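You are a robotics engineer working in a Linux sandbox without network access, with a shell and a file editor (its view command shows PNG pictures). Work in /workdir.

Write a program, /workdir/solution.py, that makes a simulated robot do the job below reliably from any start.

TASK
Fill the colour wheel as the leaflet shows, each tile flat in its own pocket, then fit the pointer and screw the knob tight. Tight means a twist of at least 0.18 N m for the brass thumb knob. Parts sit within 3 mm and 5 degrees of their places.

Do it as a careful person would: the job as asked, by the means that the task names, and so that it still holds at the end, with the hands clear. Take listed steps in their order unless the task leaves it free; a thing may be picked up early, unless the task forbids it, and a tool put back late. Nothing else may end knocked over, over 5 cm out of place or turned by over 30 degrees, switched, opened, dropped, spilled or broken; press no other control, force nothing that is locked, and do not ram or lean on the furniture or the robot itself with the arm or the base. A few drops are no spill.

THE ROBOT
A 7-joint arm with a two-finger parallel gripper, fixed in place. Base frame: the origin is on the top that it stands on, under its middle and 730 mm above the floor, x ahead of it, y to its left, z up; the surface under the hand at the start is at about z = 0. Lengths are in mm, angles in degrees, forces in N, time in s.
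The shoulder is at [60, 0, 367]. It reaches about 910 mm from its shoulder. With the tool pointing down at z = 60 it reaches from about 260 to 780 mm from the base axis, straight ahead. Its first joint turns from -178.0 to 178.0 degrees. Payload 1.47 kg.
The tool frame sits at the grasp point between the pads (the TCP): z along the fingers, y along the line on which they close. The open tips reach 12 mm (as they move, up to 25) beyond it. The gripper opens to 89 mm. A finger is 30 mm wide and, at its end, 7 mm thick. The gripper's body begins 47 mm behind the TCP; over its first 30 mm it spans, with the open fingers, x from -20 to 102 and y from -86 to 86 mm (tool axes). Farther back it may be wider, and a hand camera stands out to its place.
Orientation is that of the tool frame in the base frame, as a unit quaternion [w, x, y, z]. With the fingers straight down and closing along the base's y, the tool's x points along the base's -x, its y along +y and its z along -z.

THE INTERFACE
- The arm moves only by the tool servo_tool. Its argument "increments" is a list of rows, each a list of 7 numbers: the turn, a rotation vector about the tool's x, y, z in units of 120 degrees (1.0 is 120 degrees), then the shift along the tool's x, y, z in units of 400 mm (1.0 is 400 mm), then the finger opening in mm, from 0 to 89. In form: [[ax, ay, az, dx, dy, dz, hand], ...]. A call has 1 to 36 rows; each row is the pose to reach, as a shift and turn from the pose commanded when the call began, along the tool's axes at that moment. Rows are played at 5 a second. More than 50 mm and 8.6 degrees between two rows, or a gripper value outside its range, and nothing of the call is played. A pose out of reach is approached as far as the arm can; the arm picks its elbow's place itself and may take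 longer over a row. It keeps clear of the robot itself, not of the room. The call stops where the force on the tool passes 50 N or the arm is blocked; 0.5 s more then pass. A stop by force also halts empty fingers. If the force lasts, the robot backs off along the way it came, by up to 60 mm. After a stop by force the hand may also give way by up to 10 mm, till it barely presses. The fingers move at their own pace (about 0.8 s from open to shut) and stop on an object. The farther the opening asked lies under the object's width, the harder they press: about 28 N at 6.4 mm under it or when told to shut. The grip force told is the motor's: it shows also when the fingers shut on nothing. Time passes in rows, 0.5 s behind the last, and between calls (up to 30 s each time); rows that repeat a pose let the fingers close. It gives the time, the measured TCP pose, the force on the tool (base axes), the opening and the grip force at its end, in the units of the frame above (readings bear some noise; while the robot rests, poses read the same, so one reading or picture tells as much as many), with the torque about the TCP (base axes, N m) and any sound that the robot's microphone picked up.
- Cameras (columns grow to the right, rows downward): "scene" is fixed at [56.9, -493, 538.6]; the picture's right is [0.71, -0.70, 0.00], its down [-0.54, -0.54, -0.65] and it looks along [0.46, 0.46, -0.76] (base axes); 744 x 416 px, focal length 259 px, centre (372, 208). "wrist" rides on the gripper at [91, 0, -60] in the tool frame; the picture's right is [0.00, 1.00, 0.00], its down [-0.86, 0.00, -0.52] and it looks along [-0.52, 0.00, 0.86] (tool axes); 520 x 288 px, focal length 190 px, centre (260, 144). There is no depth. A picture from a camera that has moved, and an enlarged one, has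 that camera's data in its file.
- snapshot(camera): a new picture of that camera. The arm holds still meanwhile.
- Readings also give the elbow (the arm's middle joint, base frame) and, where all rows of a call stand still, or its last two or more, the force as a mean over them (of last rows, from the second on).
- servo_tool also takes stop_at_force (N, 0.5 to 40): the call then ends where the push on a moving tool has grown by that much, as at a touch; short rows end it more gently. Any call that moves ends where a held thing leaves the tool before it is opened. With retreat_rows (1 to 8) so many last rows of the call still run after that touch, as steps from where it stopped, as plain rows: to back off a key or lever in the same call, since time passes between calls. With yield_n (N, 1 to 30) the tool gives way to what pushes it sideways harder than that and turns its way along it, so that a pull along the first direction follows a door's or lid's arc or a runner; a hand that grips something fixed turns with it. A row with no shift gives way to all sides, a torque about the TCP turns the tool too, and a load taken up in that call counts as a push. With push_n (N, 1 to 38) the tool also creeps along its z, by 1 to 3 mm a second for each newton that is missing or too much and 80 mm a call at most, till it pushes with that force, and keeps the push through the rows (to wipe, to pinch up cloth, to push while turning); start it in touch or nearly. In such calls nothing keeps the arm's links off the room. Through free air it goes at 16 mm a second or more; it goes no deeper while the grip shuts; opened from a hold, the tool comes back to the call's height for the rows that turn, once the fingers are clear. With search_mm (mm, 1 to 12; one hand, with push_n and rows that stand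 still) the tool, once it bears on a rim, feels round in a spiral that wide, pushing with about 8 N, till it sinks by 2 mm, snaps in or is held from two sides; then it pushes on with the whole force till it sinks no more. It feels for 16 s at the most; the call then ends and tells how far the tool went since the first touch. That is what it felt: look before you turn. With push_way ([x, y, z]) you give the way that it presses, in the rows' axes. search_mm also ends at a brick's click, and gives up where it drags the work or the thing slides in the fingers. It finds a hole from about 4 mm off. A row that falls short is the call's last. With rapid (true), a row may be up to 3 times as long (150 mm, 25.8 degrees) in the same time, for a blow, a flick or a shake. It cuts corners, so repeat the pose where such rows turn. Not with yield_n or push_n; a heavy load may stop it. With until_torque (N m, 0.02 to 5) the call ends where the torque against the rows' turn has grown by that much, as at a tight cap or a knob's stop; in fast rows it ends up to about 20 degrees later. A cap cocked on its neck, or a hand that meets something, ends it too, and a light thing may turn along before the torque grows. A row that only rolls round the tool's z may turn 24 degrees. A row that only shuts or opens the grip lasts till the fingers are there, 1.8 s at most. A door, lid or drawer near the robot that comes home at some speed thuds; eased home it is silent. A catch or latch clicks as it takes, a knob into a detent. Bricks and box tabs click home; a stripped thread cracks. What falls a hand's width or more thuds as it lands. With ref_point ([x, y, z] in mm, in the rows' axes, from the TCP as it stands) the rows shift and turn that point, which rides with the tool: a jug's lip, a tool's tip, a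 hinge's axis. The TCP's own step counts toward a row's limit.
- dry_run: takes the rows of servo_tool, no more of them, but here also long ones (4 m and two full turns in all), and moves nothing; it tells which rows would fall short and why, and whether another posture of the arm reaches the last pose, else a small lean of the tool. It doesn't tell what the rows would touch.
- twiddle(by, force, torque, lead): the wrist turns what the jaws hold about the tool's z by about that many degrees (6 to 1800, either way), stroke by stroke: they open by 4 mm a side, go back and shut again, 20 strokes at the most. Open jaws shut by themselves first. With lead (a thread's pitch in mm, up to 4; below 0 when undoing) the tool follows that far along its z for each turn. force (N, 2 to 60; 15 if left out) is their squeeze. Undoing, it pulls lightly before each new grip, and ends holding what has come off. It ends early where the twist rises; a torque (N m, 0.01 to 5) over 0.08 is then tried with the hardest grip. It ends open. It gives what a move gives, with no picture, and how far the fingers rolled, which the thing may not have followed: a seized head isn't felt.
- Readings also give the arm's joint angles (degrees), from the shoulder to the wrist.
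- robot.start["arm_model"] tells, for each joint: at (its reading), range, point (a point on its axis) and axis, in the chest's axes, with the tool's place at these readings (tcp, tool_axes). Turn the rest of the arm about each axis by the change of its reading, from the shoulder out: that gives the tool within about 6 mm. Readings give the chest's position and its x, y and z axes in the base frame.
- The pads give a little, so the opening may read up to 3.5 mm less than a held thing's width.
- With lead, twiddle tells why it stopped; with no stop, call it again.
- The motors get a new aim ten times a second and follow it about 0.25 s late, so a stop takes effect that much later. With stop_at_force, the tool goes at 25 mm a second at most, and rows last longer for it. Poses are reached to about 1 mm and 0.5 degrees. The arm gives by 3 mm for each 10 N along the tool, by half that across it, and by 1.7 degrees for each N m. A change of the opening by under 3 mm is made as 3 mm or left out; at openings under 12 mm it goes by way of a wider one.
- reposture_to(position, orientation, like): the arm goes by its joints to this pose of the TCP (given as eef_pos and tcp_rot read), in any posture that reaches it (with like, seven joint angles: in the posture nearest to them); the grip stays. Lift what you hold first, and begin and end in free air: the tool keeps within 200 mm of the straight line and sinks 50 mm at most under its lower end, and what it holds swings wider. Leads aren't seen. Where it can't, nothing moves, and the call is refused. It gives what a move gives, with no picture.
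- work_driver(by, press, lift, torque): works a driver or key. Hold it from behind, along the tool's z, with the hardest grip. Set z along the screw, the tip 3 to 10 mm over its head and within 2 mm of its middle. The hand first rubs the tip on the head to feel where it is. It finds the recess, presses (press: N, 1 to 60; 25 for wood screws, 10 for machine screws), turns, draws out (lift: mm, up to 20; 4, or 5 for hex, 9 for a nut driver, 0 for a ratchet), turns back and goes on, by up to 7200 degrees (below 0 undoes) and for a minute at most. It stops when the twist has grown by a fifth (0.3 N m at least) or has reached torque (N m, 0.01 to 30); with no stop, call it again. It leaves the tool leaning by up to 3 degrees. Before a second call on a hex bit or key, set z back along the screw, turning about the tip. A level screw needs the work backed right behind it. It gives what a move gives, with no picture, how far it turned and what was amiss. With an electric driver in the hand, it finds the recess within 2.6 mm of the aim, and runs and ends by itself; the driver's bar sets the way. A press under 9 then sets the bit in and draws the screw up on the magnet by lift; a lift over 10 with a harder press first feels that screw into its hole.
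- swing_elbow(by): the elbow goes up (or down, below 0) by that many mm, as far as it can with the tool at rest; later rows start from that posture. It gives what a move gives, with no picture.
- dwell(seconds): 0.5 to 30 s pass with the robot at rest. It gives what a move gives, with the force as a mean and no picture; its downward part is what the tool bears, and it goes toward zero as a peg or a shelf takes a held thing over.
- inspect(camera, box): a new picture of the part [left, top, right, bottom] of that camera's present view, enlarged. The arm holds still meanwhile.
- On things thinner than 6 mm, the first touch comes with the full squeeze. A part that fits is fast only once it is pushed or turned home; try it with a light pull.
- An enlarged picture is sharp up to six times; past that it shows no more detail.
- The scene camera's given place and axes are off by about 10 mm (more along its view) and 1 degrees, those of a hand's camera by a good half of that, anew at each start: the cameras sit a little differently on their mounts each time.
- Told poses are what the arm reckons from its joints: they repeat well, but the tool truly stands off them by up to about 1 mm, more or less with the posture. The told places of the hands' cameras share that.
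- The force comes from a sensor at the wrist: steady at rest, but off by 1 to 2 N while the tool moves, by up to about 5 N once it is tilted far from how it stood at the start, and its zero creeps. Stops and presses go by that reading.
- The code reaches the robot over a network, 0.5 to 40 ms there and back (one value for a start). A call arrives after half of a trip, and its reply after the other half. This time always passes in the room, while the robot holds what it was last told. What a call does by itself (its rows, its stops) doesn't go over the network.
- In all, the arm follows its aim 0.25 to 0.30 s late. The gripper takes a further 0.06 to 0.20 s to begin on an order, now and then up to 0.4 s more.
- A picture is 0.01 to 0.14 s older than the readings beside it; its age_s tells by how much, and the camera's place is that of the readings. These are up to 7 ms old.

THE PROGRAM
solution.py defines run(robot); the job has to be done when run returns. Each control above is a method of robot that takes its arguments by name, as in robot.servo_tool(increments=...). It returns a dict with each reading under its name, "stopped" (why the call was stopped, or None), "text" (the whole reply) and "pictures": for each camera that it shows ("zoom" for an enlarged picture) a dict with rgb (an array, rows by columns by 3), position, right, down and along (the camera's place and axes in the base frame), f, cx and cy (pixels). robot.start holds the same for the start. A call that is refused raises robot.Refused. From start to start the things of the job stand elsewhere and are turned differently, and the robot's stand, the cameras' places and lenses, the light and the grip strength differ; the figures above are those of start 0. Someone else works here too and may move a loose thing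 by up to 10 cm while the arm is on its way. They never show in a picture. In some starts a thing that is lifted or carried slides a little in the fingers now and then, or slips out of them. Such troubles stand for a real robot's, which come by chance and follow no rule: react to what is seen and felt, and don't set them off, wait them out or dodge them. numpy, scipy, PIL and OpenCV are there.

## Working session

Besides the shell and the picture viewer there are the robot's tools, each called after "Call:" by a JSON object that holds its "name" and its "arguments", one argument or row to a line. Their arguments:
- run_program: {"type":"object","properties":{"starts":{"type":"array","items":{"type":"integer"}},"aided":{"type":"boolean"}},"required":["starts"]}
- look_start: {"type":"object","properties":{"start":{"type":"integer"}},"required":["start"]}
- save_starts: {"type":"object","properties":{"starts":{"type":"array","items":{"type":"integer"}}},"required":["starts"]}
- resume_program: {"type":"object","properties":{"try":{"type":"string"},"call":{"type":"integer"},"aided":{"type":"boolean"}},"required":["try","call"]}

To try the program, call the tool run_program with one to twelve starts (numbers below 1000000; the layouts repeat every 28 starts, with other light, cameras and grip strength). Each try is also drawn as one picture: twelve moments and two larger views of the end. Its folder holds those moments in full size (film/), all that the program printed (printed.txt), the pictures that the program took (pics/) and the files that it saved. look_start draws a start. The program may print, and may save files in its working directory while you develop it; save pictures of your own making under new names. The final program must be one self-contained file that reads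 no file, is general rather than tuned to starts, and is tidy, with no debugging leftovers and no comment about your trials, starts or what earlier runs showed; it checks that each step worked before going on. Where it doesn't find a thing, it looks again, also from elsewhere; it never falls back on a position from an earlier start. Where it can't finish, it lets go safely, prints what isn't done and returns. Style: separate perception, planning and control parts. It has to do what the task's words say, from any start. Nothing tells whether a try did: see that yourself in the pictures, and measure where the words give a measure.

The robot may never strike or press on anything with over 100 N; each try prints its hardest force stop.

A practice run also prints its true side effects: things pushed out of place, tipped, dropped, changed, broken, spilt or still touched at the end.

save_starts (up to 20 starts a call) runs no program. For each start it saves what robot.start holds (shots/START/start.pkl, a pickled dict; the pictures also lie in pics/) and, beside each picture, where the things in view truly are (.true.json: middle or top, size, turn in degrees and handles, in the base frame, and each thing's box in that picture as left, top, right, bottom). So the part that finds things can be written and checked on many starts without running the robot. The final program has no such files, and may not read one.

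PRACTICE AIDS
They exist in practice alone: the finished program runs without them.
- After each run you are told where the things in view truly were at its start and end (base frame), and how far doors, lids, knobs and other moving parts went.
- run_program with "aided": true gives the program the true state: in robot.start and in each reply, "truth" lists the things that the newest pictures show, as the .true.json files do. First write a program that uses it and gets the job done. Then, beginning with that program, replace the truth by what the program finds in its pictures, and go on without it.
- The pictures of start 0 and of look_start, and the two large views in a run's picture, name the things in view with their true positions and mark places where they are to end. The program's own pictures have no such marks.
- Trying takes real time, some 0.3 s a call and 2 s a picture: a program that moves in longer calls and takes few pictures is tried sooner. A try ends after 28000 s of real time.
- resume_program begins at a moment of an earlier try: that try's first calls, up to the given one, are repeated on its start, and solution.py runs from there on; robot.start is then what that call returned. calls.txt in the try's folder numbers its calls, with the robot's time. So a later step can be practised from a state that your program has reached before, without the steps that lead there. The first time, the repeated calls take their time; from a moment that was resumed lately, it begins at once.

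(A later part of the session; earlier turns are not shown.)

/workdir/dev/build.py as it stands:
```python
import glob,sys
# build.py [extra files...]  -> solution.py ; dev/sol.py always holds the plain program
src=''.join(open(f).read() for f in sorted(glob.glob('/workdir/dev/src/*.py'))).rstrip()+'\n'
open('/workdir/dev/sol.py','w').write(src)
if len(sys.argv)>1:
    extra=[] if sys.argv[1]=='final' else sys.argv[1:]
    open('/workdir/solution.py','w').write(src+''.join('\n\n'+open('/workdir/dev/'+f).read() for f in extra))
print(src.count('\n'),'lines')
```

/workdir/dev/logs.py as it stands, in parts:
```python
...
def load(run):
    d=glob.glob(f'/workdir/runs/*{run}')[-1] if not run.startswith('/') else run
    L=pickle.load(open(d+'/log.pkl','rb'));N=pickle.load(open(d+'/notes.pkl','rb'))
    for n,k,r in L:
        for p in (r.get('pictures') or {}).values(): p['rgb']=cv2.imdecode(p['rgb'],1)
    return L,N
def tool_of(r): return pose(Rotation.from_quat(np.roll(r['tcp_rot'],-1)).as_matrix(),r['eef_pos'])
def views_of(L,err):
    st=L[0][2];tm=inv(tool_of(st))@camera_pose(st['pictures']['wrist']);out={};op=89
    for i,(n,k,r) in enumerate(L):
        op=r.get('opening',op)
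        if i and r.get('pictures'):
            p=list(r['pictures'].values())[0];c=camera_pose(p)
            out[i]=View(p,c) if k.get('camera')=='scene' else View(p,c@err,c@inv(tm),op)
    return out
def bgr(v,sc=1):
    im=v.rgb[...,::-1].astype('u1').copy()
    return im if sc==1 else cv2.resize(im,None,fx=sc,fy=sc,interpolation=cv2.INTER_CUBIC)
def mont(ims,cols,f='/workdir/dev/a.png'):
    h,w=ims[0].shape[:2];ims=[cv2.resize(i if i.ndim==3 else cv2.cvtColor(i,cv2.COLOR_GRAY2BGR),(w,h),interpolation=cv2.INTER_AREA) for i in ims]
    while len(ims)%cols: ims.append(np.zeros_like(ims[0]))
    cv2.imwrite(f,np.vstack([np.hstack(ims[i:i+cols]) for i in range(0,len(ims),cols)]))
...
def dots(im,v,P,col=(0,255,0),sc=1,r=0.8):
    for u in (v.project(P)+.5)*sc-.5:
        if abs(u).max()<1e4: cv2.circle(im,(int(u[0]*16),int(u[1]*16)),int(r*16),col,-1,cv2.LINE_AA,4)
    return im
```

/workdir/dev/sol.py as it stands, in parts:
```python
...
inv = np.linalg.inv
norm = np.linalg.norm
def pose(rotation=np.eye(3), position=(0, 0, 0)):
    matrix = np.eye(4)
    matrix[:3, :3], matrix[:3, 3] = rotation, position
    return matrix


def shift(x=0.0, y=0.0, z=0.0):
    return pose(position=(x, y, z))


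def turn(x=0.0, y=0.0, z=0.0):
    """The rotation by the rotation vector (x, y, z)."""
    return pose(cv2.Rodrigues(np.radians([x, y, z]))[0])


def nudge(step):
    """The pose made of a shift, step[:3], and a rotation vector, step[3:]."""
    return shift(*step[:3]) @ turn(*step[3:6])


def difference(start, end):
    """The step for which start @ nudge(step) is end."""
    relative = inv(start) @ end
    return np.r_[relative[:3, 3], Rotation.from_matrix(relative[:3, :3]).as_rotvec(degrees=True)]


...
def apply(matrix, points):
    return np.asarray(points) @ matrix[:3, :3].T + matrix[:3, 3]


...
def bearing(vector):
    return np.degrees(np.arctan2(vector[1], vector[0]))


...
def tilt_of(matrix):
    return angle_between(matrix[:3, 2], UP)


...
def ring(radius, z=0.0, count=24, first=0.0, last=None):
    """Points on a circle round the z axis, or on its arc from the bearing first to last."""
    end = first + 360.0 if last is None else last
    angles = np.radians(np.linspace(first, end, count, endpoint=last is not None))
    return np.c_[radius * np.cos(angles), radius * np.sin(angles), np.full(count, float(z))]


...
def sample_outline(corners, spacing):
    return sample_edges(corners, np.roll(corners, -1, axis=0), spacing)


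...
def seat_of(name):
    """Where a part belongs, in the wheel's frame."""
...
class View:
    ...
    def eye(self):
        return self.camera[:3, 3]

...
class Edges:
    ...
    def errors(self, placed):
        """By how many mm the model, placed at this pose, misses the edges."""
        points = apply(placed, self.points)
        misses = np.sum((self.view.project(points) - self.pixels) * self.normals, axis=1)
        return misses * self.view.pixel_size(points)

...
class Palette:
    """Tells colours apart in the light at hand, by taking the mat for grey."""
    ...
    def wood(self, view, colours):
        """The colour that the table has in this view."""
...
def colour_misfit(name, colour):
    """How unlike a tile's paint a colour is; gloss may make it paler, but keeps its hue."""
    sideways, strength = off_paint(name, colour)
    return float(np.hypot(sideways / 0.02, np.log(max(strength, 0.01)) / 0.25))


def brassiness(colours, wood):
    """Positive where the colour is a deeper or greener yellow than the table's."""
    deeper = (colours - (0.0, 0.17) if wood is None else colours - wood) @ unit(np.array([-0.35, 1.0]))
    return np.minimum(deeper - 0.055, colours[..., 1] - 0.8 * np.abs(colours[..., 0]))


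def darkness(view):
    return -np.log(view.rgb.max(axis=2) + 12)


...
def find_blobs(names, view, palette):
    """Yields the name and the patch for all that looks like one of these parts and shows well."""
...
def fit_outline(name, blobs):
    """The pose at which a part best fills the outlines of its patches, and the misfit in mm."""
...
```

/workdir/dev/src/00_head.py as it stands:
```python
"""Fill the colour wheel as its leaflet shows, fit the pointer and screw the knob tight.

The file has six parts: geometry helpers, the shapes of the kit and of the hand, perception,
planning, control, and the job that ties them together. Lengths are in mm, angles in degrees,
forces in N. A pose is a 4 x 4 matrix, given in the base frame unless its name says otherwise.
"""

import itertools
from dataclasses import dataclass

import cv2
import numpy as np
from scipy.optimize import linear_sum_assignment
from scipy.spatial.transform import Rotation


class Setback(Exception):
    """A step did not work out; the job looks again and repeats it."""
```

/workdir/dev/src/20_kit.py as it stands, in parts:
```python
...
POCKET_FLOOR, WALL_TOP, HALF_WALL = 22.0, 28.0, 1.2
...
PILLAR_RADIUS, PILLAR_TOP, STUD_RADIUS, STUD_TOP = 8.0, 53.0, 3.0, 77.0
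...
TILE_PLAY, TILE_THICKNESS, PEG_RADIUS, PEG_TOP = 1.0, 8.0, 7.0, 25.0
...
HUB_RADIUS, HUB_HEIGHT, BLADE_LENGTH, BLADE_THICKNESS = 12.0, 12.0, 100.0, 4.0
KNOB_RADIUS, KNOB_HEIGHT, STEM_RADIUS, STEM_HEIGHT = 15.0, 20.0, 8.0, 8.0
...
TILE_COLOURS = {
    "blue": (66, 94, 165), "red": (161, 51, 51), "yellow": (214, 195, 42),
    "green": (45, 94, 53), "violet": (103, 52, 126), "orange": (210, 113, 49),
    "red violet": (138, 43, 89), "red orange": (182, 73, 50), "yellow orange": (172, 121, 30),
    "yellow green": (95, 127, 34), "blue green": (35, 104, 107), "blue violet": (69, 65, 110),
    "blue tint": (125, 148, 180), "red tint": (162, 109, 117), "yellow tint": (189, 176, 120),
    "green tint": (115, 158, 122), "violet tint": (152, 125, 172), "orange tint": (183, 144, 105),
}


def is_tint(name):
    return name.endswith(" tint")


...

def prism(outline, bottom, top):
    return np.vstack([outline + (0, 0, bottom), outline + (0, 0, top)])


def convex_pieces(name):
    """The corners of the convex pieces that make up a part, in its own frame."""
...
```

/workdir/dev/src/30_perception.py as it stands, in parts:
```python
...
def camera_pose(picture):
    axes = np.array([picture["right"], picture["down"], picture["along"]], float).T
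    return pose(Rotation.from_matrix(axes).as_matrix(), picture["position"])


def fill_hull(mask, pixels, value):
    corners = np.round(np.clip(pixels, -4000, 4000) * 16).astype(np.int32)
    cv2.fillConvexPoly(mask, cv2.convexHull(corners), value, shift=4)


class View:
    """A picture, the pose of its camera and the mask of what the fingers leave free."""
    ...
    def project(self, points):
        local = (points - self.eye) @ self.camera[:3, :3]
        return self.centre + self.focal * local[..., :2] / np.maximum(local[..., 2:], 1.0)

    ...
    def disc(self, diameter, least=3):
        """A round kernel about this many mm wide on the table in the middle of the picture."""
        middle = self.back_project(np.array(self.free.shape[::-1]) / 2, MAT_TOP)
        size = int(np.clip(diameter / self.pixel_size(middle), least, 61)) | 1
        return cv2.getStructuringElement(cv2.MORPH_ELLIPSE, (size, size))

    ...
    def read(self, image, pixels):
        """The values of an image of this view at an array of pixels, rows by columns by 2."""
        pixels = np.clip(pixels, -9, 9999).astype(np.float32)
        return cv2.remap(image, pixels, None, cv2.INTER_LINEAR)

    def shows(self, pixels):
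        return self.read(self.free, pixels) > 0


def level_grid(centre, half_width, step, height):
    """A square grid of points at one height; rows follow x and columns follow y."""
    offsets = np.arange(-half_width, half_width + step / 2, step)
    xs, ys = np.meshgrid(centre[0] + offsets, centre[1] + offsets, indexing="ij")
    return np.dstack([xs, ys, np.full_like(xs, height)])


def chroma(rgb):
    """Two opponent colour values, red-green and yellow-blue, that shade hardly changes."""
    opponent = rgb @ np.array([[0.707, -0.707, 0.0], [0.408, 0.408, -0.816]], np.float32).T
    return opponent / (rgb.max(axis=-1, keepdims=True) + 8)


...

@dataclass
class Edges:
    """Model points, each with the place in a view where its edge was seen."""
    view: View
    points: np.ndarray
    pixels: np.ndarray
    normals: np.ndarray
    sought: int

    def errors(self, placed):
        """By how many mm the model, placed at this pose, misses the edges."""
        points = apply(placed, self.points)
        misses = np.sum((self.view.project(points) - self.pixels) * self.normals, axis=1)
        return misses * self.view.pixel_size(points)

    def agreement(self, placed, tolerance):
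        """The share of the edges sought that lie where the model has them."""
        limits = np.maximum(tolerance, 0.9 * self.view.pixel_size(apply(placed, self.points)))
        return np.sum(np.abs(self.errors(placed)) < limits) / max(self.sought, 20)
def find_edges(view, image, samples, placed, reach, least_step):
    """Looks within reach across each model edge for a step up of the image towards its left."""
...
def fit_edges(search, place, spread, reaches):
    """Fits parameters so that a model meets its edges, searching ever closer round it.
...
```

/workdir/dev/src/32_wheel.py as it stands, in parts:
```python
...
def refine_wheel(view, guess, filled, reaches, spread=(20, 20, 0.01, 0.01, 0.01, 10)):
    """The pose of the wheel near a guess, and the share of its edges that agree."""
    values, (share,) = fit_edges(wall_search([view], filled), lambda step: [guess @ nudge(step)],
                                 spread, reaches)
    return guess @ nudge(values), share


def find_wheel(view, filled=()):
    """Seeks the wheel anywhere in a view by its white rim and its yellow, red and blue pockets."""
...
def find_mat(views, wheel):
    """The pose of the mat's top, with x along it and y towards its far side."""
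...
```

View /workdir/dev/a.png

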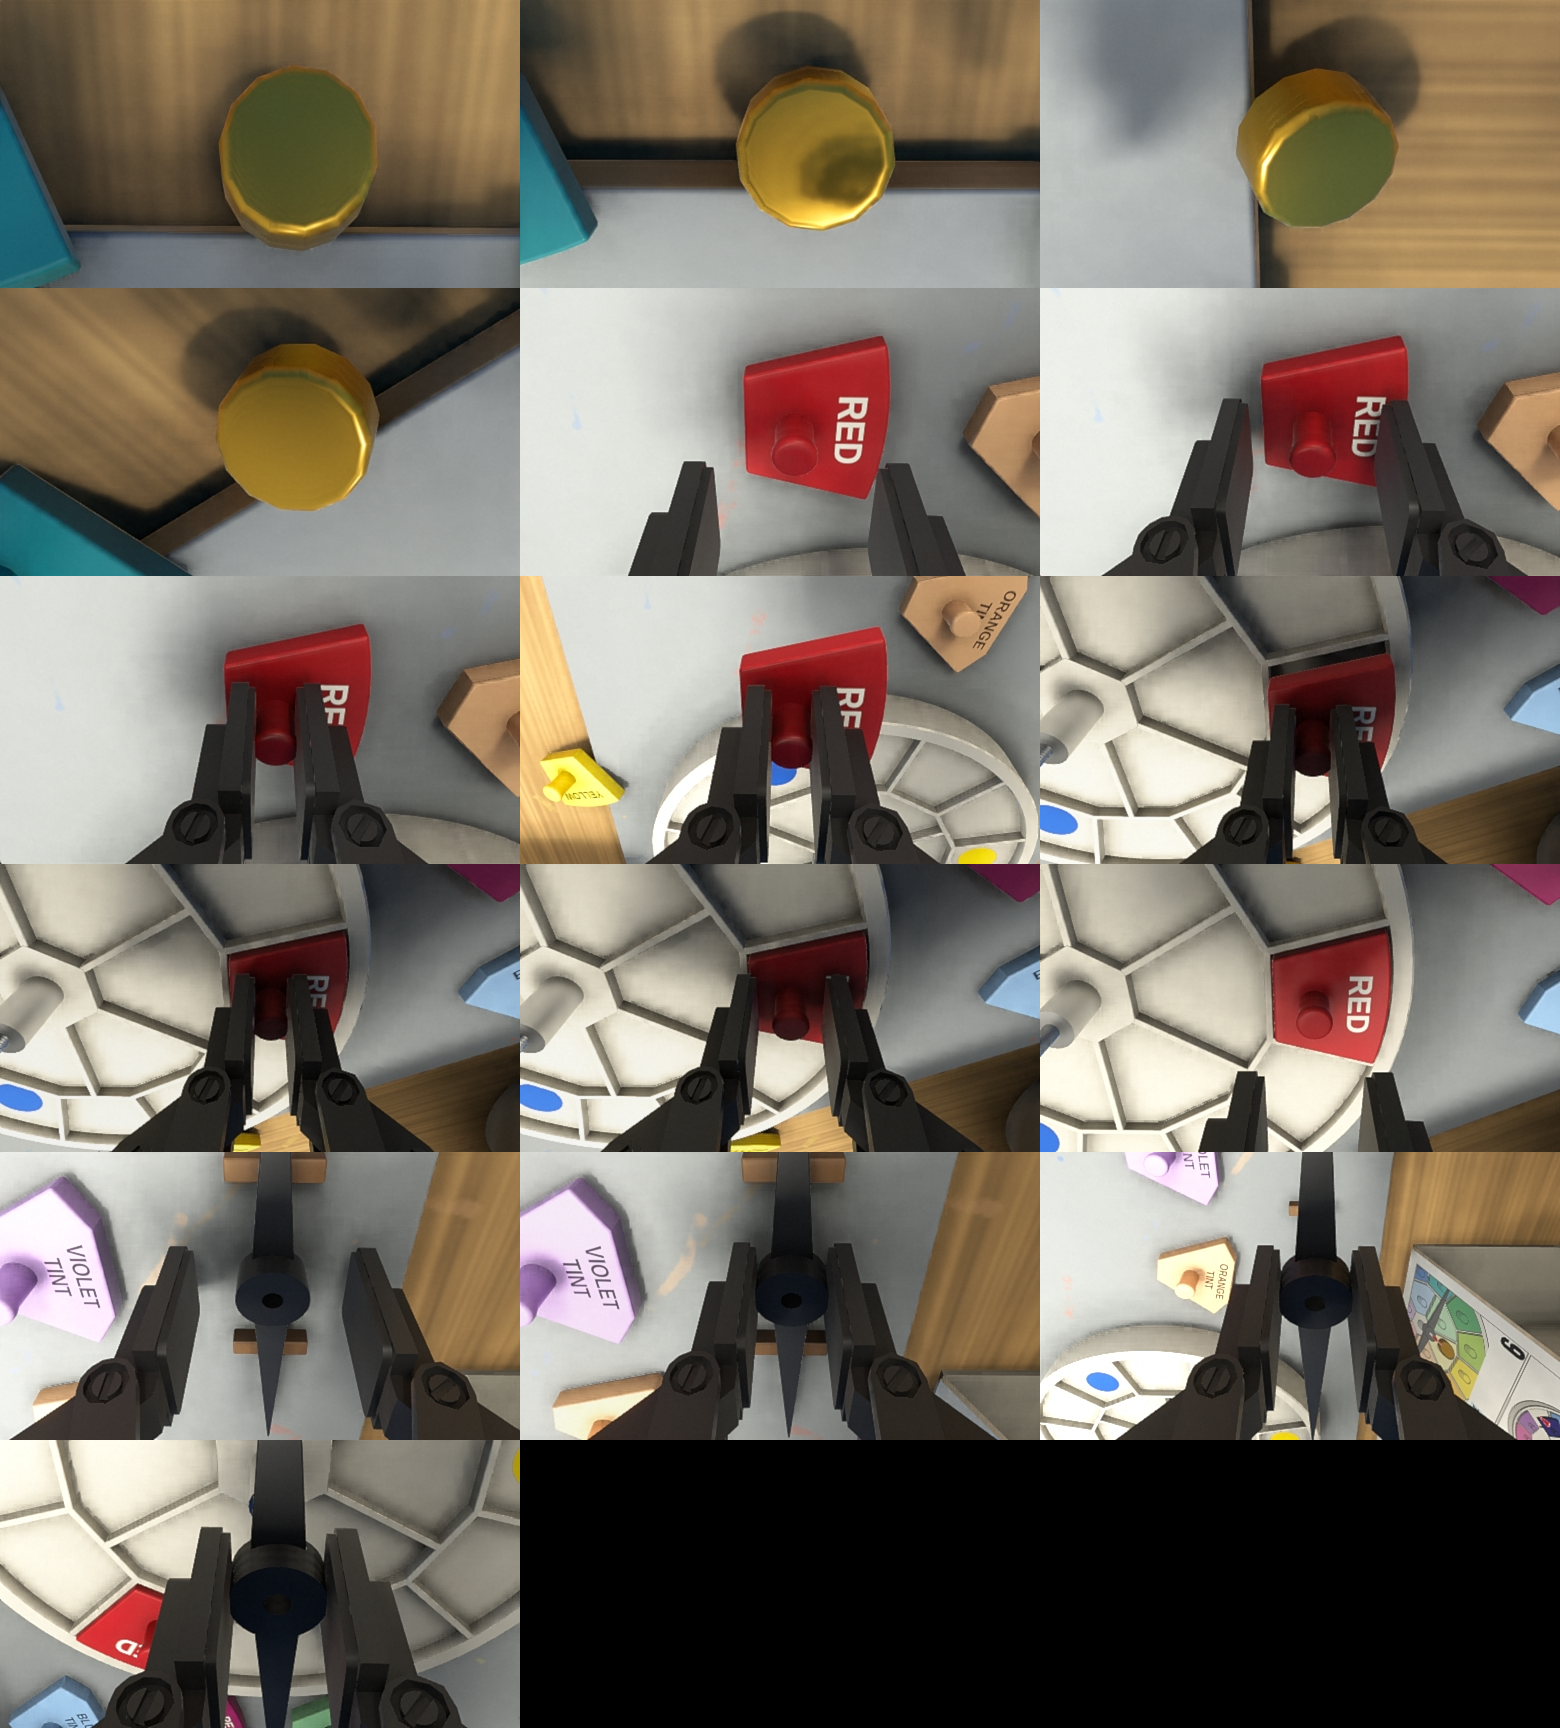

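```bash
cd /workdir && python - <<'E'
import re
def sub(f,a,b,n=1):
    s=open(f).read(); assert s.count(a)>=1,(f,a); open(f,'w').write(s.replace(a,b,n))
sub('dev/src/00_head.py','import itertools\n','import copy\nimport itertools\n')
sub('dev/src/30_perception.py','''    def shows(self, pixels):
        return self.read(self.free, pixels) > 0
''','''    def shows(self, pixels):
        return self.read(self.free, pixels) > 0

    def cover(self, pieces, placed):
        """The mask of the pixels that convex pieces cover at this pose."""
        mask = np.zeros_like(self.free)
        for corners in pieces:
            fill_hull(mask, self.project(apply(placed, corners)), 1)
        return mask

    def without(self, pieces, placed):
        """This view with whatever lies behind the pieces left out."""
        rest = copy.copy(self)
        rest.free = self.free & ~cv2.dilate(self.cover(pieces, placed), self.disc(4))
        return rest
''')
sub('dev/src/20_kit.py','''def is_tint(name):''','''PARTS = (*TILE_COLOURS, "pointer", "knob")


def is_tint(name):''')
sub('dev/src/20_kit.py','''(183, 144, 105),
}


PARTS''','''(183, 144, 105),
}
PARTS''')
sub('dev/src/20_kit.py','''def prism(outline''','''@dataclass
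class Handle:
    """Where the pads pinch a part, and how far above its seat it meets its pocket or the stud."""
    height: float
    width: float
    finger_room: float
    entry: float


def handle_of(name):
    if name == "pointer":
        return Handle(HUB_HEIGHT / 2, 2 * HUB_RADIUS, 7.0, STUD_TOP - PILLAR_TOP)
    if name == "knob":
        return Handle(14.0, 2 * KNOB_RADIUS, 9.0, STUD_TOP - PILLAR_TOP - HUB_HEIGHT)
    return Handle(21.0, 2 * PEG_RADIUS, 10.0, WALL_TOP - POCKET_FLOOR)


def prism(outline''')
open('dev/src/36_close.py','w').write('''def silhouette(pieces, view, placed):
    """Samples on the outline that convex pieces show in a view, in their own frame."""
    samples = []
    for corners in pieces:
        pixels = view.project(apply(placed, corners)).astype(np.float32)
        hull = cv2.convexHull(pixels, clockwise=True, returnPoints=False)[:, 0]
        points, directions = sample_outline(corners[hull], 1.5)
        others = view.cover([other for other in pieces if other is not corners], placed)
        hidden = view.read(cv2.dilate(others, np.ones((5, 5))), view.project(apply(placed, points))[None])[0]
        samples.append((points[hidden == 0], directions[hidden == 0]))
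    return tuple(np.vstack(part) for part in zip(*samples))


def likeness(name, view, palette, placed):
    """An image that is higher on this part than on what lies around it."""
    if name == "pointer":
        return 0.6 * darkness(view)
    colours = palette.colours(view, blur=0.5)
    if name == "knob":
        return 4 * brassiness(colours, palette.wood(view, colours))
    inside = colours[view.cover(convex_pieces(name), placed) & view.free > 0]
    if len(inside) < 50:
        raise Setback(f"the {name} is out of sight")
    paint = np.median(inside, axis=0)
    if colour_misfit(name, paint) > 5:
        paint = chroma(np.array(TILE_COLOURS[name], np.float32))
    return -np.minimum(norm(colours - paint, axis=2) / min(norm(paint), 0.35), 1.2)


def fit_part(name, views, palette, place, spread, reaches, pieces=None):
    """Fits the parameters of place, which gives a part's pose, to its outline in close views."""
    start = place(np.zeros(len(spread)))
    images = [likeness(name, view, palette, start) for view in views]
    pieces = pieces or convex_pieces(name)

    def search(poses, reach):
        return [find_edges(view, image, silhouette(pieces, view, at), at, reach, 0.08)
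                for view, image, at in zip(views, images, poses)]

    values, shares = fit_edges(search, lambda step: [place(step)] * len(views), spread, reaches)
    return place(values), min(shares)


def refine_lying(name, views, palette, guess, spread=(5, 5, 5, 10, 10, 10)):
    """The pose of a part near a guess, and the share of its outline that agrees."""
    middle = shift(z=handle_of(name).height / 2)
    return fit_part(name, views, palette, lambda step: guess @ middle @ nudge(step) @ inv(middle),
                    spread, (5, 3, 2, 1.2))


def refine_held(name, view, palette, held, looseness=1.0):
    """The pose in the tool frame of a part that may have slid or swung between the pads."""
    pinch = shift(*apply(held, (0, 0, handle_of(name).height)))

    def place(step):
        return view.tool @ pinch @ shift(*step[:3]) @ turn(y=step[3]) @ inv(pinch) @ held @ turn(z=step[4])

    spread = (1.0 * looseness, 0.3, 0.15 * looseness ** 2, 0.5 * looseness ** 2, 3 * looseness)
    placed, share = fit_part(name, [view], palette, place, spread, (3 * looseness, 2 * looseness, 2, 1.2))
    return inv(view.tool) @ placed, share


''')
E
python dev/build.py
cat > dev/t7.py <<'E'
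import sys;sys.path.insert(0,'dev')
from logs import *
x=pickle.load(open('dev/x3.pkl','rb'));print(x)
E
python dev/t7.py; grep -n "x3.pkl" -B12 -A12 dev/g*.py | head -120
```

```text
1150 lines
{'z': 39.5, 'Ro': 135, 'Ri': np.float64(126.9889193335535), 'h': np.float64(1.2071405174710303), 'h2': np.float64(1.221608439837418), 'h3': np.float64(1.1453060120067369), 'a': np.float64(76.605319268243), 'hex': np.float64(19.59711555661308), 'yaw': np.float64(0.9814322498359577), 'x': np.float64(310.2663550636304), 'y': np.float64(255.54020056491058), 'm0': np.float64(-4.464139340830608), 'm1': np.float64(2.6693936106246996), 'm2': np.float64(-7.102008202186329), 'm3': np.float64(0.04327767749304811), 'm4': np.float64(-0.02694363342222398), 'm5': np.float64(-1.1868730854023144)}
dev/g4.py-1-import sys;sys.path.insert(0,'dev')
dev/g4.py-2-from ef import *
dev/g4.py-3-from rect import rect
dev/g4.py-4-src=open('dev/g1.py').read();exec(src[src.index('def wheel'):src.index('x=dict')])
dev/g4.py-5-L=pickle.load(open('runs/007_start3/log.pkl','rb'));L6=pickle.load(open('runs/006_start3/log.pkl','rb'))
dev/g4.py-6-x=pickle.load(open('dev/x2.pkl','rb'))
dev/g4.py-7-mm=lambda x:np.array([x[f'm{i}'] for i in range(6)])
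dev/g4.py-8-dz=9.5
dev/g4.py-9-x['m1']+=dz*.517;x['m2']-=dz*.856;x['z']+=dz
dev/g4.py:10:pickle.dump(x,open('dev/x3.pkl','wb'))
dev/g4.py-11-m=mm(x)
dev/g4.py-12-def outline(kind,c):
dev/g4.py-13-    g=1.2+c;s15,c15=np.sin(np.radians(15)),np.cos(np.radians(15))
dev/g4.py-14-    if kind==0:
dev/g4.py-15-        a=77.8+c;y0=(a*s15-g)/c15;R=127-c;am=15-np.degrees(np.arcsin(g/R))
dev/g4.py-16-        an=np.radians(np.linspace(-am,am,7))
dev/g4.py-17-        return np.vstack([[a,-y0],np.c_[R*np.cos(an),R*np.sin(an)],[a,y0]])
dev/g4.py-18-    a=19.6+c;y0=(a*.5-g)/.866;A=75.4-c
dev/g4.py-19-    p=np.array([[a,y0],[A*.866+g*.5,A*.5-g*.866],[A,A*s15/c15]])
dev/g4.py-20-    return np.vstack([p*[1,-1],p[::-1]])
dev/g4.py-21-def tile(kind,y,i,pic,vis):
dev/g4.py-22-    O=outline(kind,y['c']);R=Rz(y[f'a{i}']);t=np.array([y[f'x{i}'],y[f'y{i}'],y[f'z{i}']]);k0=np.array([(102,48)[kind],0])
```

```bash
cd /workdir && cat > dev/t7.py <<'E'
import sys,time;sys.path.insert(0,'dev')
from logs import *
x=pickle.load(open('dev/x3.pkl','rb'));err=nudge([x[f'm{i}'] for i in range(6)])
st=pickle.load(open('shots/3/start.pkl','rb'));tm=inv(tool_of(st))@camera_pose(st['pictures']['wrist'])
def V(run,err=err):
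    return [View(l['pic'],camera_pose(l['pic'])@err,camera_pose(l['pic'])@inv(tm),l['op']) for l in pickle.load(open(f'runs/{run}/log.pkl','rb'))]
def draw(v,name,at,pieces=None):
    im=bgr(v);im[v.free==0]//=2;return dots(im,v,apply(at,silhouette(pieces or convex_pieces(name),v,at)[0]))
wheel=shift(x['x'],x['y'],12)@turn(z=x['yaw']+90)
pic=st['pictures']['scene'];sc=View(pic,camera_pose(pic));mat=find_mat([sc],wheel)
pal=Palette(V('007_start3'),mat)
def show(t,p,s): print(t,p[:3,3],'yaw',round(bearing(p[:,0]),1),'tilt',round(tilt_of(p),1),p[:2,2],round(s,2))
if __name__=='__main__':
    v=V('009_start3');ims=[]
    b=[next(find_blobs(['knob'],u,pal))[1] for u in v[:4]]
    k,m=fit_outline('knob',b);show('knob',k,m);k,s=refine_lying('knob',v[:4],pal,k);show('knob',k,s)
    ims+=[draw(u,'knob',k) for u in v[:4]]
    b=[next(find_blobs(['red'],u,pal))[1] for u in v[4:5]]
    p,m=fit_outline('red',b);show('red',p,m);t=time.time();p,s=refine_lying('red',v[4:6],pal,p);show('red',p,s);print(time.time()-t)
    ims+=[draw(u,'red',p) for u in v[4:6]]
    h0=inv(v[5].tool)@p
    for i in (6,7,8,9):
      for lo in (1,2,3):
        h,s=refine_held('red',v[i],pal,h0,lo);print(i,lo,difference(h0,h),round(s,2))
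      ims.append(draw(v[i],'red',v[i].tool@h))
      if i>7:
        w,s=refine_wheel(v[i].without(convex_pieces('red'),v[i].tool@h),wheel,[],(5,3,2,1.2),(5,5,1,.2,.2,3));print(difference(wheel,w),s,difference(w@seat_of('red'),v[i].tool@h))
    w,s=refine_wheel(v[11],wheel,['red'],(5,3,2,1.2),(5,5,1,.2,.2,3));print(difference(wheel,w),s)
    pc=[prism(convex_pieces('red')[0][:8]*(1,1,0),5.5,7.7)];seat=w@seat_of('red')
    p,s=fit_part('red',[v[11]],pal,lambda st:seat@nudge(st),(2,2,2,3,3,3),(3,2,1.2),pc);print(difference(seat,p),s);ims.append(draw(v[11],'red',p,pc))
    p=shift(434.5,544.7,20)@turn(z=bearing(v[12].tool[:,0]))
    p,s=refine_lying('pointer',v[12:13],pal,p,(3,3,.5,.5,.5,3));show('ptr',p,s);ims.append(draw(v[12],'pointer',p));h0=inv(v[12].tool)@p
    for i in (13,14,15):
        h,s=refine_held('pointer',v[i],pal,h0);print(i,difference(h0,h),round(s,2));ims.append(draw(v[i],'pointer',v[i].tool@h))
    mont(ims,3)
E
python dev/t7.py
```

```text
knob [ 363.98 -206.74   16.64] yaw 39.9 tilt 104.3 [-0.45  0.86] 1.04
knob [ 363.64 -206.48   19.37] yaw 45.3 tilt 114.9 [-0.4   0.81] 0.39
red [264.79 447.28   9.38] yaw 2.2 tilt 0.7 [0.01 0.01] 0.22
red [264.62 448.37  11.3 ] yaw 2.6 tilt 0.6 [-0.01  0.01] 0.99
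0.04478764533996582
6 1 [ 0.46 -1.12 -0.08 -0.26  0.   -0.14] 0.93
6 2 [ 0.48 -1.38 -0.12 -1.21  0.01 -0.25] 0.96
6 3 [ 0.48 -1.31 -0.14 -0.78  0.01 -0.16] 0.96
7 1 [ 0.43 -1.23 -0.07 -0.23  0.   -0.02] 0.93
7 2 [ 0.53 -1.64 -0.35 -1.34  0.01 -0.16] 0.96
7 3 [ 0.55 -1.53 -0.49 -0.44  0.    0.01] 0.96
8 1 [ 0.36 -0.49 -0.04 -0.2   0.    0.25] 0.93
8 2 [ 0.4  -0.86 -0.12 -1.64  0.01  0.01] 0.93
8 3 [ 0.46 -0.98 -0.3  -1.71  0.02  0.05] 0.9
[ 0.5   1.69  0.42 -0.09  0.03  0.05] 0.423963133640553 [-97.1  -95.38  10.87  -1.95   1.77 -90.48]
9 1 [ 0.65 -2.83  0.09  0.11 -0.    0.1 ] 0.8
9 2 [ 0.23 -1.27  1.37  3.59 -0.06  0.84] 0.8
9 3 [ 0.22 -0.82  1.5   4.95 -0.09  1.07] 0.78
[ 0.86  0.88  0.55  0.05  0.02 -0.11] 0.44329896907216493 [-97.47 -95.47   0.67   3.34  -3.55 -89.25]
[ 0.86  1.87 -0.08 -0.03  0.01 -0.09] 0.55Traceback (most recent call last):
  File "/workdir/dev/t7.py", line 30, in <module>
    p,s=fit_part('red',[v[11]],pal,lambda st:seat@nudge(st),(2,2,2,3,3,3),(3,2,1.2),pc);print(difference(seat,p),s);ims.append(draw(v[11],'red',p,pc))
        ~~~~~~~~^^^^^^^^^^^^^^^^^^^^^^^^^^^^^^^^^^^^^^^^^^^^^^^^^^^^^^^^^^^^^^^^^^^^^^^
  File "/workdir/dev/sol.py", line 802, in fit_part
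    images = [likeness(name, view, palette, start) for view in views]
              ~~~~~~~~^^^^^^^^^^^^^^^^^^^^^^^^^^^^
  File "/workdir/dev/sol.py", line 792, in likeness
    raise Setback(f"the {name} is out of sight")
sol.Setback: the red is out of sight
```

```bash
cd /workdir && python - <<'E'
s=open('dev/t7.py').read()
s=s.replace("pal=Palette","w0=find_wheel(sc);print('scene wheel',bearing(w0[:,0]));wheel=wheel@turn(z=30*round((bearing(w0[:,0])-bearing(wheel[:,0]))/30))\npal=Palette")
open('dev/t7.py','w').write(s)
E
python dev/t7.py
```

```text
scene wheel 0.6160579105571776
knob [ 363.98 -206.74   16.64] yaw 39.9 tilt 104.3 [-0.45  0.86] 1.04
knob [ 363.64 -206.48   19.37] yaw 45.3 tilt 114.9 [-0.4   0.81] 0.39
red [264.79 447.28   9.38] yaw 2.2 tilt 0.7 [0.01 0.01] 0.22
red [264.62 448.37  11.3 ] yaw 2.6 tilt 0.6 [-0.01  0.01] 0.99
0.07811117172241211
6 1 [ 0.46 -1.12 -0.08 -0.26  0.   -0.14] 0.93
6 2 [ 0.48 -1.38 -0.12 -1.21  0.01 -0.25] 0.96
6 3 [ 0.48 -1.31 -0.14 -0.78  0.01 -0.16] 0.96
7 1 [ 0.43 -1.23 -0.07 -0.23  0.   -0.02] 0.93
7 2 [ 0.53 -1.64 -0.35 -1.34  0.01 -0.16] 0.96
7 3 [ 0.55 -1.53 -0.49 -0.44  0.    0.01] 0.96
8 1 [ 0.36 -0.49 -0.04 -0.2   0.    0.25] 0.93
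8 2 [ 0.4  -0.86 -0.12 -1.64  0.01  0.01] 0.93
8 3 [ 0.46 -0.98 -0.3  -1.71  0.02  0.05] 0.9
[-1.84  0.53  0.24 -0.02 -0.03  0.09] 0.7571428571428571 [-0.16 -1.55 11.01 -2.31 -0.1  -0.54]
9 1 [ 0.65 -2.83  0.09  0.11 -0.    0.1 ] 0.8
9 2 [ 0.23 -1.27  1.37  3.59 -0.06  0.84] 0.8
9 3 [ 0.22 -0.82  1.5   4.95 -0.09  1.07] 0.78
[-1.56  1.04  0.21  0.03  0.02  0.14] 0.8114285714285714 [-0.24 -1.71  1.12  4.39 -0.21  0.46]
[-1.75  0.78  0.    0.   -0.   -0.01] 0.9003690036900369
[-0.29  0.64  2.1  -1.3   0.25 -0.13] 0.967479674796748
ptr [435.09 545.34  19.7 ] yaw 91.0 tilt 0.1 [ 0. -0.] 0.95
13 [ 0.51  0.32 -0.02 -0.   -0.13  0.34] 0.92
14 [ 0.47  0.29 -0.05 -0.   -0.21  0.35] 0.97
15 [ 0.56  0.33 -0.03 -0.01 -0.28  0.33] 0.94
```

View /workdir/dev/a.png

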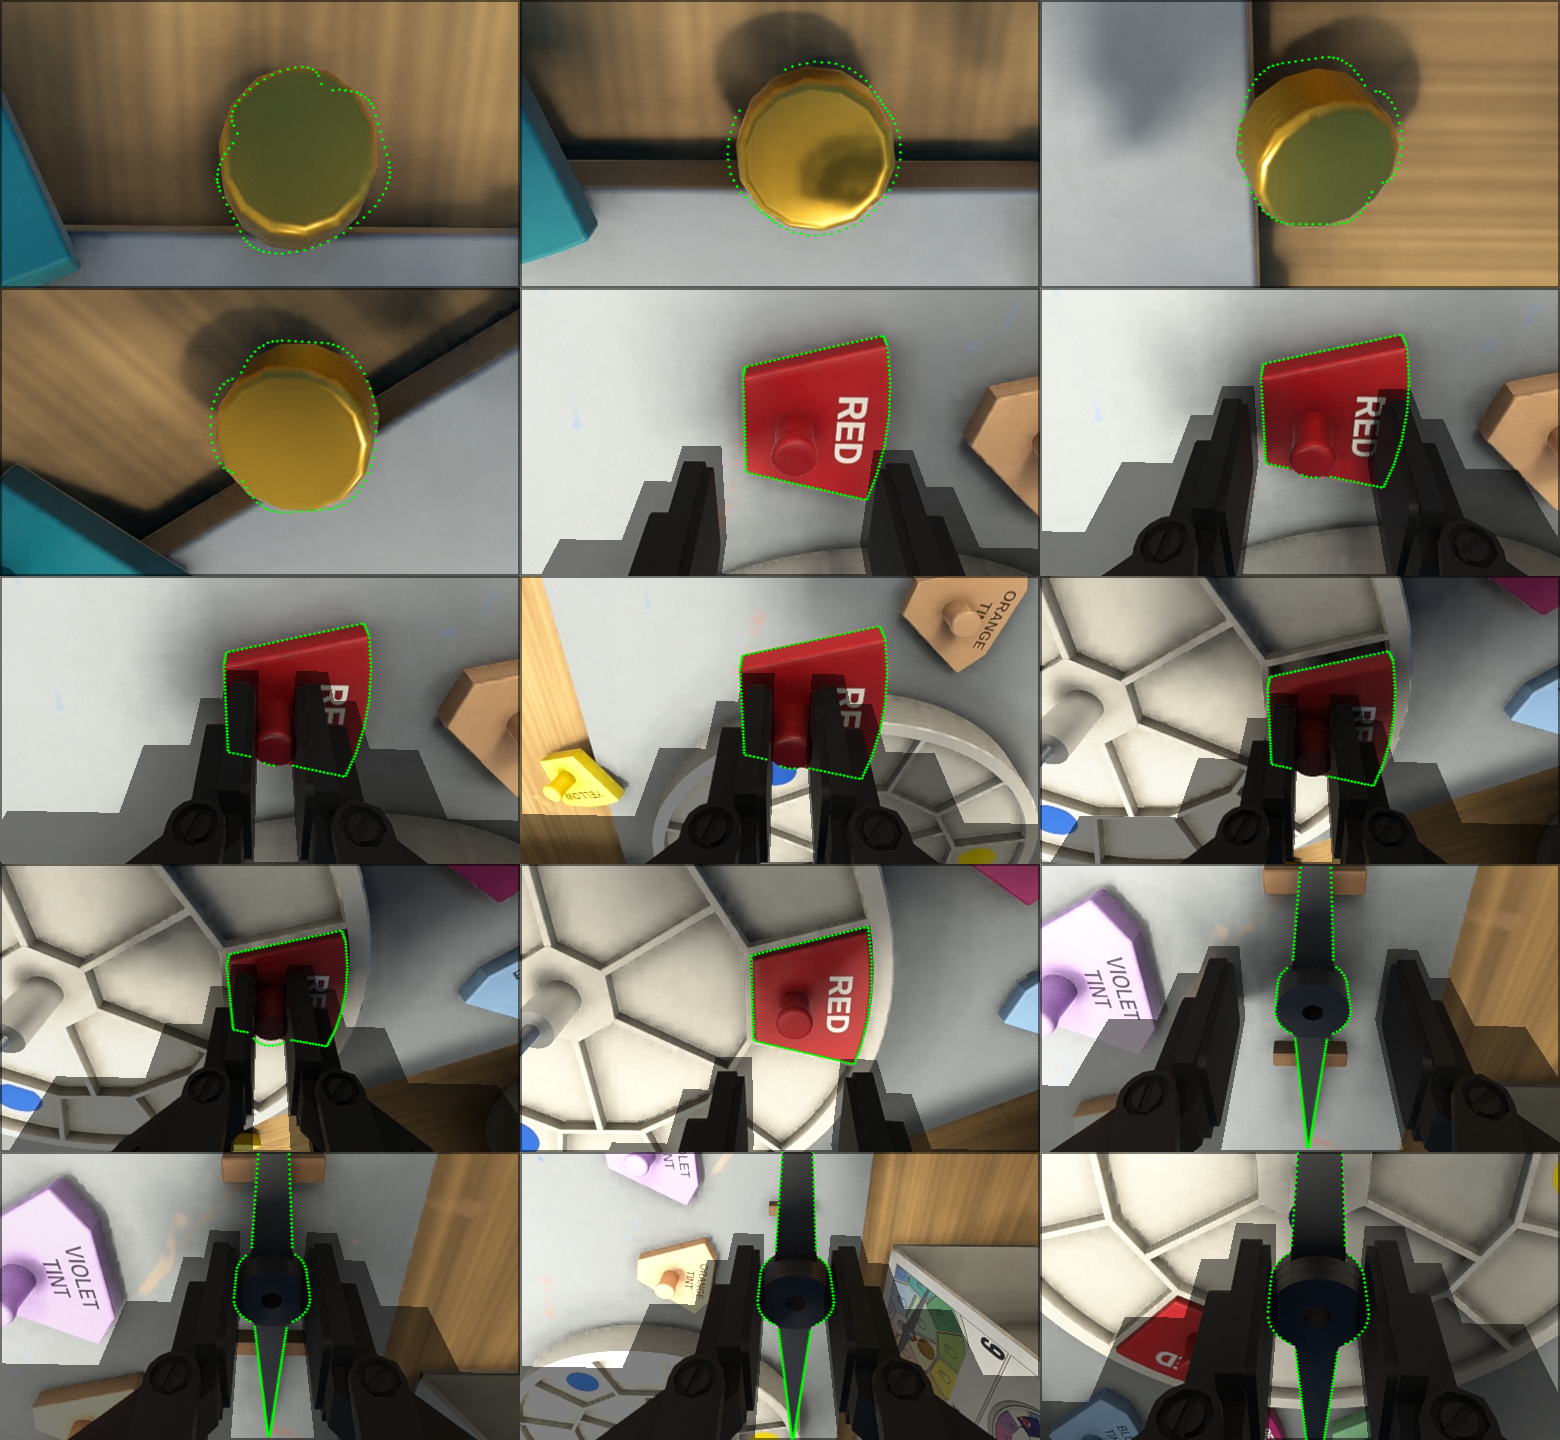

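```bash
cd /workdir && python - <<'E'
import sys;sys.path.insert(0,'dev')
from logs import *
ims=[]
for r in ['010_start1','010_start6','010_start11','010_start12','010_start20','010_start24','011_start24']:
    L=pickle.load(open(f'runs/{r}/log.pkl','rb'));print(r,[(l['tag'],round(l['pic']['f'])) for l in L])
    ims+=[l['pic']['rgb'][...,::-1].copy() for l in L if l['pic']['rgb'].shape[0]==288][:4]
mont([cv2.resize(i,(390,216)) for i in ims],4)
E
```

```text
010_start1 [('knob', 562), ('knob', 571), ('knob', 589), ('knob', 571)]
010_start6 [('knob', 556), ('knob', 569), ('knob', 583), ('knob', 571)]
010_start11 [('knob', 559), ('knob', 565), ('knob', 583), ('knob', 569)]
010_start12 [('knob', 562), ('knob', 569), ('knob', 590), ('knob', 569)]
010_start20 [('knob', 559), ('knob', 565), ('knob', 586), ('knob', 566), ('knob', 414)]
010_start24 [('knob', 556), ('knob', 571), ('knob', 583), ('knob', 571)]
011_start24 [('hand', 396), ('', 190), ('hand', 396), ('', 190), ('hand', 395), ('', 190), ('hand', 398), ('', 190), ('hand', 396), ('', 190), ('', 190), ('', 190), ('', 190)]
```

View /workdir/dev/a.png

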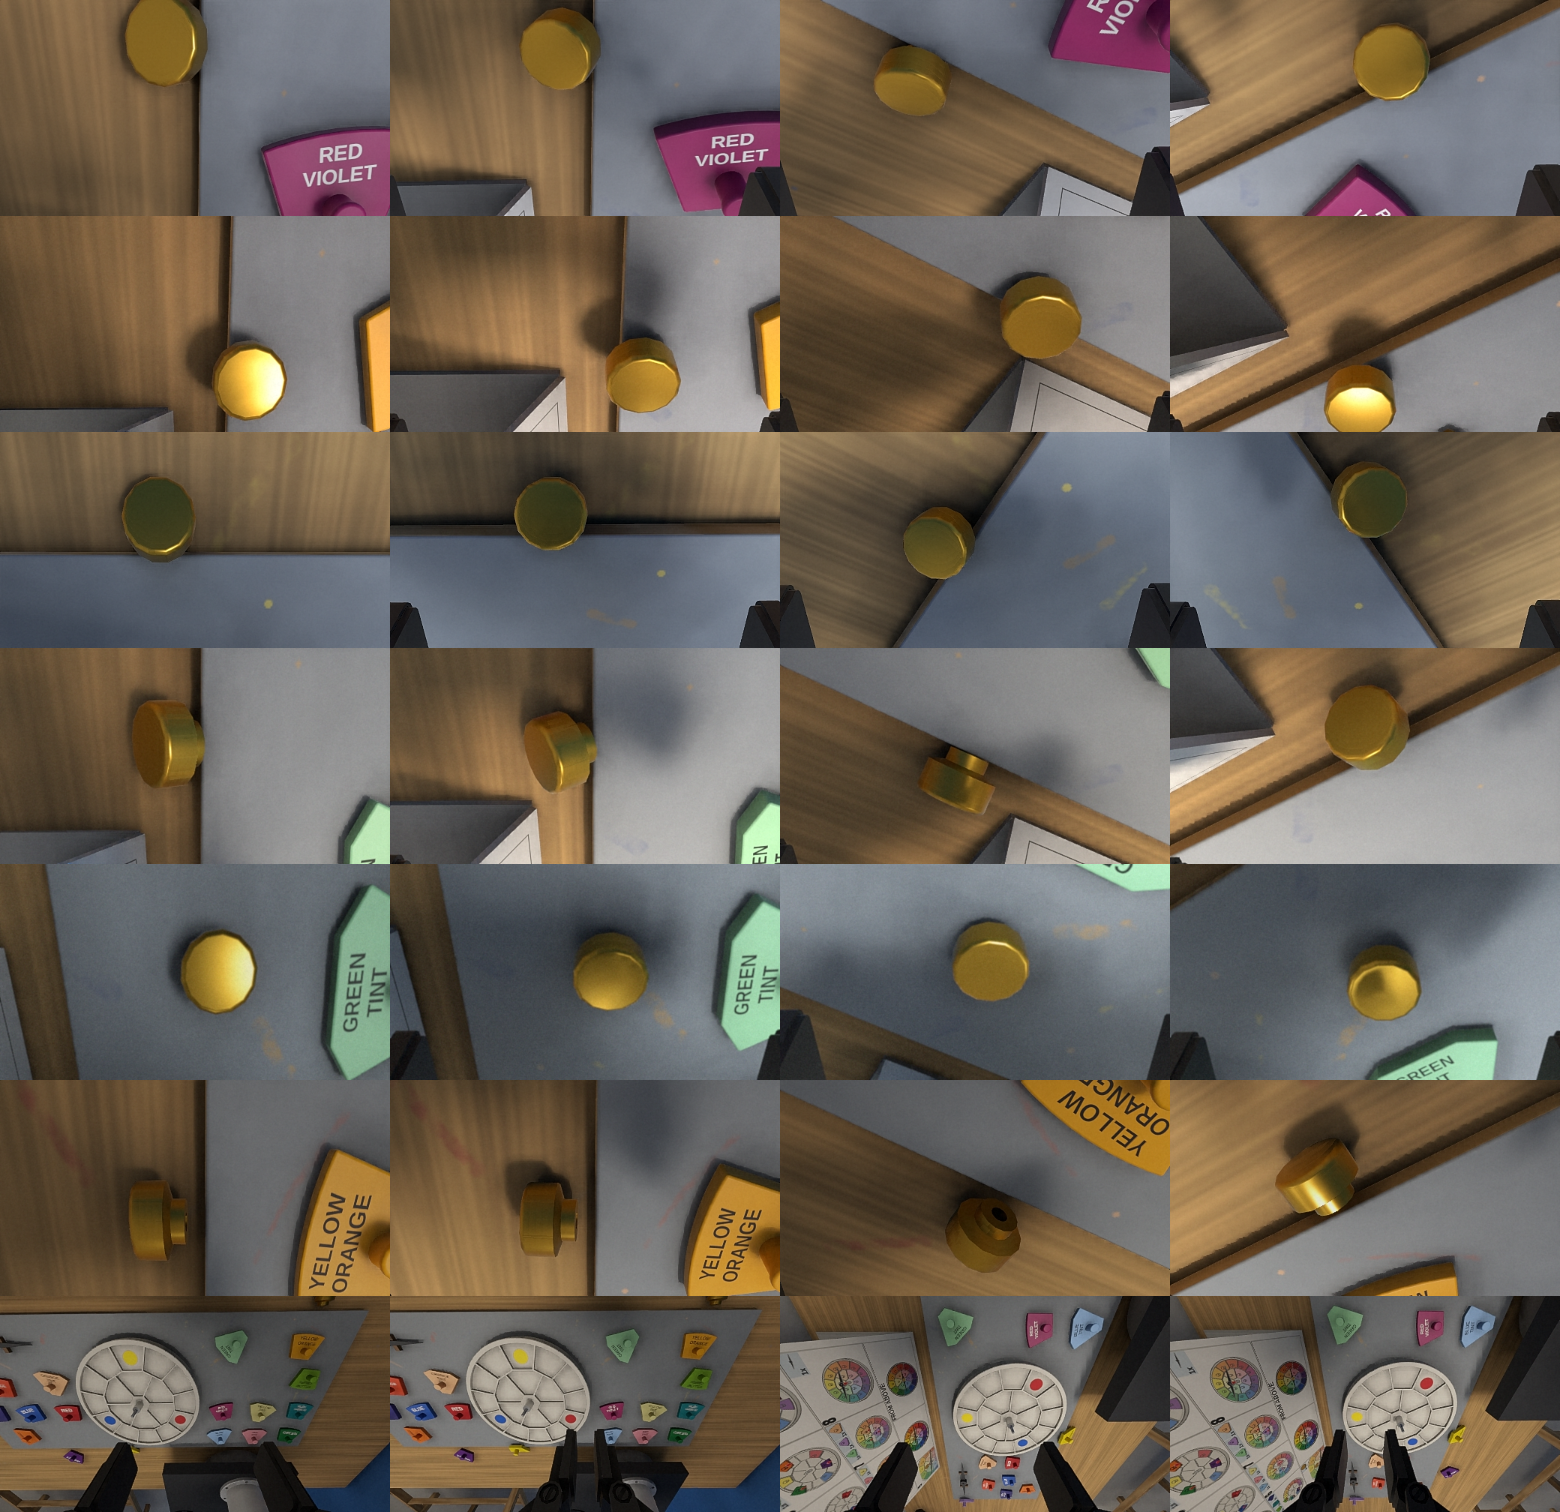

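```bash
cd /workdir && cat > dev/t8.py <<'E'
import sys,time;sys.path.insert(0,'dev')
from logs import *
import sol
from scipy.optimize import least_squares
D={}
for s in (1,6,11,12,20,24):
    L,N=load(('013' if s==24 else '014')+f'_start{s}');err=N[0]['mount_error'];V=[v for v in views_of(L,err).values() if v.tool is not None];w=N[0]['wheel'];mat=find_mat(V[:5],w);pal=Palette(V[:5],mat)
    st=L[0][2];tm=inv(tool_of(st))@camera_pose(st['pictures']['wrist'])
    D[s]=([View(l['pic'],camera_pose(l['pic'])@err,camera_pose(l['pic'])@inv(tm),l['op']) for l in pickle.load(open(f'runs/010_start{s}/log.pkl','rb'))[:4]],pal)
import t7
D[3]=(t7.V('009_start3')[:4],t7.pal)
pickle.dump(D,open('dev/knobs.pkl','wb'))
E
python dev/t8.py
cat > dev/t9.py <<'E'
import sys,time;sys.path.insert(0,'dev')
from logs import *
import sol
from scipy.optimize import least_squares
D=pickle.load(open('dev/knobs.pkl','rb'))
def pieces(d):
    R,H,hs,rs,c1,c2=d
    return [np.vstack([ring(R-c1,hs),ring(R,hs+c1),ring(R,H-c2),ring(R-c2,H)]),prism(ring(rs),0,hs)]
d=np.array([14,20,6,8,1.5,1.]);cp=sol.convex_pieces
sol.convex_pieces=lambda n:pieces(d) if n=='knob' else cp(n)
def draw(v,at):
    im=bgr(v);c=v.project(at[:3,3]).astype(int);dots(im,v,apply(at,silhouette(pieces(d),v,at)[0]));
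    return cv2.getRectSubPix(im,(180,180),tuple(map(float,v.project(apply(at,(0,0,10))))))
P={}
for s,(V,pal) in D.items():
    b=[min((x[1] for x in find_blobs(['knob'],u,pal)),key=lambda b:norm(u.project(b.place)-u.centre),default=None) for u in V];print(s,[x is not None for x in b],end=' ')
    k,m=fit_outline('knob',[x for x in b if x]);print(k[:3,3],round(tilt_of(k)),round(m,2),end=' -> ');k,sh=refine_lying('knob',V,pal,k);P[s]=k;print(k[:3,3],round(tilt_of(k),1),round(sh,2))
def cost(dd):
    global d
    d=dd;out=[]
    for s,(V,pal) in D.items():
        for v,im in zip(V,IM[s]):
            E=find_edges(v,im,silhouette(pieces(d),v,P[s]),P[s],1.5,.08);e=E.errors(P[s]);out.append(np.r_[np.minimum(e**2,.5),[.5]*(E.sought-len(e))].mean())
    return np.mean(out)
IM={s:[likeness('knob',v,pal,P[s]) for v in V] for s,(V,pal) in D.items()}
for it in range(4):
    for i in range(6):
        c=[(cost(x),x) for x in [d+np.eye(6)[i]*t for t in (0,-.5,-.25,.25,.5)]];best,d=min(c,key=lambda a:a[0])
    for s,(V,pal) in D.items(): P[s],sh=refine_lying('knob',V,pal,P[s])
    print(d,best)
ims=[]
for s,(V,pal) in D.items():
    print(s,P[s][:3,3],tilt_of(P[s]));ims+=[draw(v,P[s]) for v in V]
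mont(ims,8)
E
python dev/t9.py
```

```text
scene wheel 0.6160579105571776
1 [True, True, True, True] [ 491.28 -230.01    2.26] 26 0.62 -> [ 491.87 -230.11    1.2 ] 21.2 0.86
6 [True, True, True, True] [479.08  31.23  10.87] 5 0.77 -> [478.6   29.56  11.54] 0.9 0.85
11 [True, True, True, True] [ 325.04 -309.91   18.08] 106 0.7 -> [ 324.56 -308.95   19.26] 114.3 0.46
12 [True, True, True, True] [487.01  10.5    7.44] 58 0.58 -> [486.75  10.49   7.44] 56.9 0.5
20 [True, True, True, True] [ 423.81 -545.37    9.98] 9 0.73 -> [ 424.23 -547.34   10.6 ] 3.6 0.84
24 [True, True, True, True] [491.83 -94.76  14.63] 93 0.86 -> [492.13 -94.47  13.81] 90.2 0.57
3 [True, True, True, True] [ 363.4  -206.74   17.85] 107 0.73 -> [ 362.81 -206.46   19.61] 114.6 0.44
[13.75 20.    6.    7.5   1.75  1.25] 0.15085086592697627
[13.75 20.    6.    7.    1.5   1.25] 0.13840577250465816
[13.75 20.    6.    7.    1.5   1.25] 0.13738110476091966
[13.75 20.    6.    6.75  1.5   1.25] 0.13822178906947385
1 [ 492.16 -229.91    1.21] 20.185210726075937
6 [478.47  29.6   11.75] 1.241977684147278
11 [ 323.   -309.14   19.78] 113.10567054580294
12 [486.86  10.73   7.49] 56.05040493630724
20 [ 424.19 -547.21   10.84] 4.081443540129031
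24 [491.61 -95.    14.87] 94.14657178383625
3 [ 362.88 -206.07   20.49] 117.93690931247318
```

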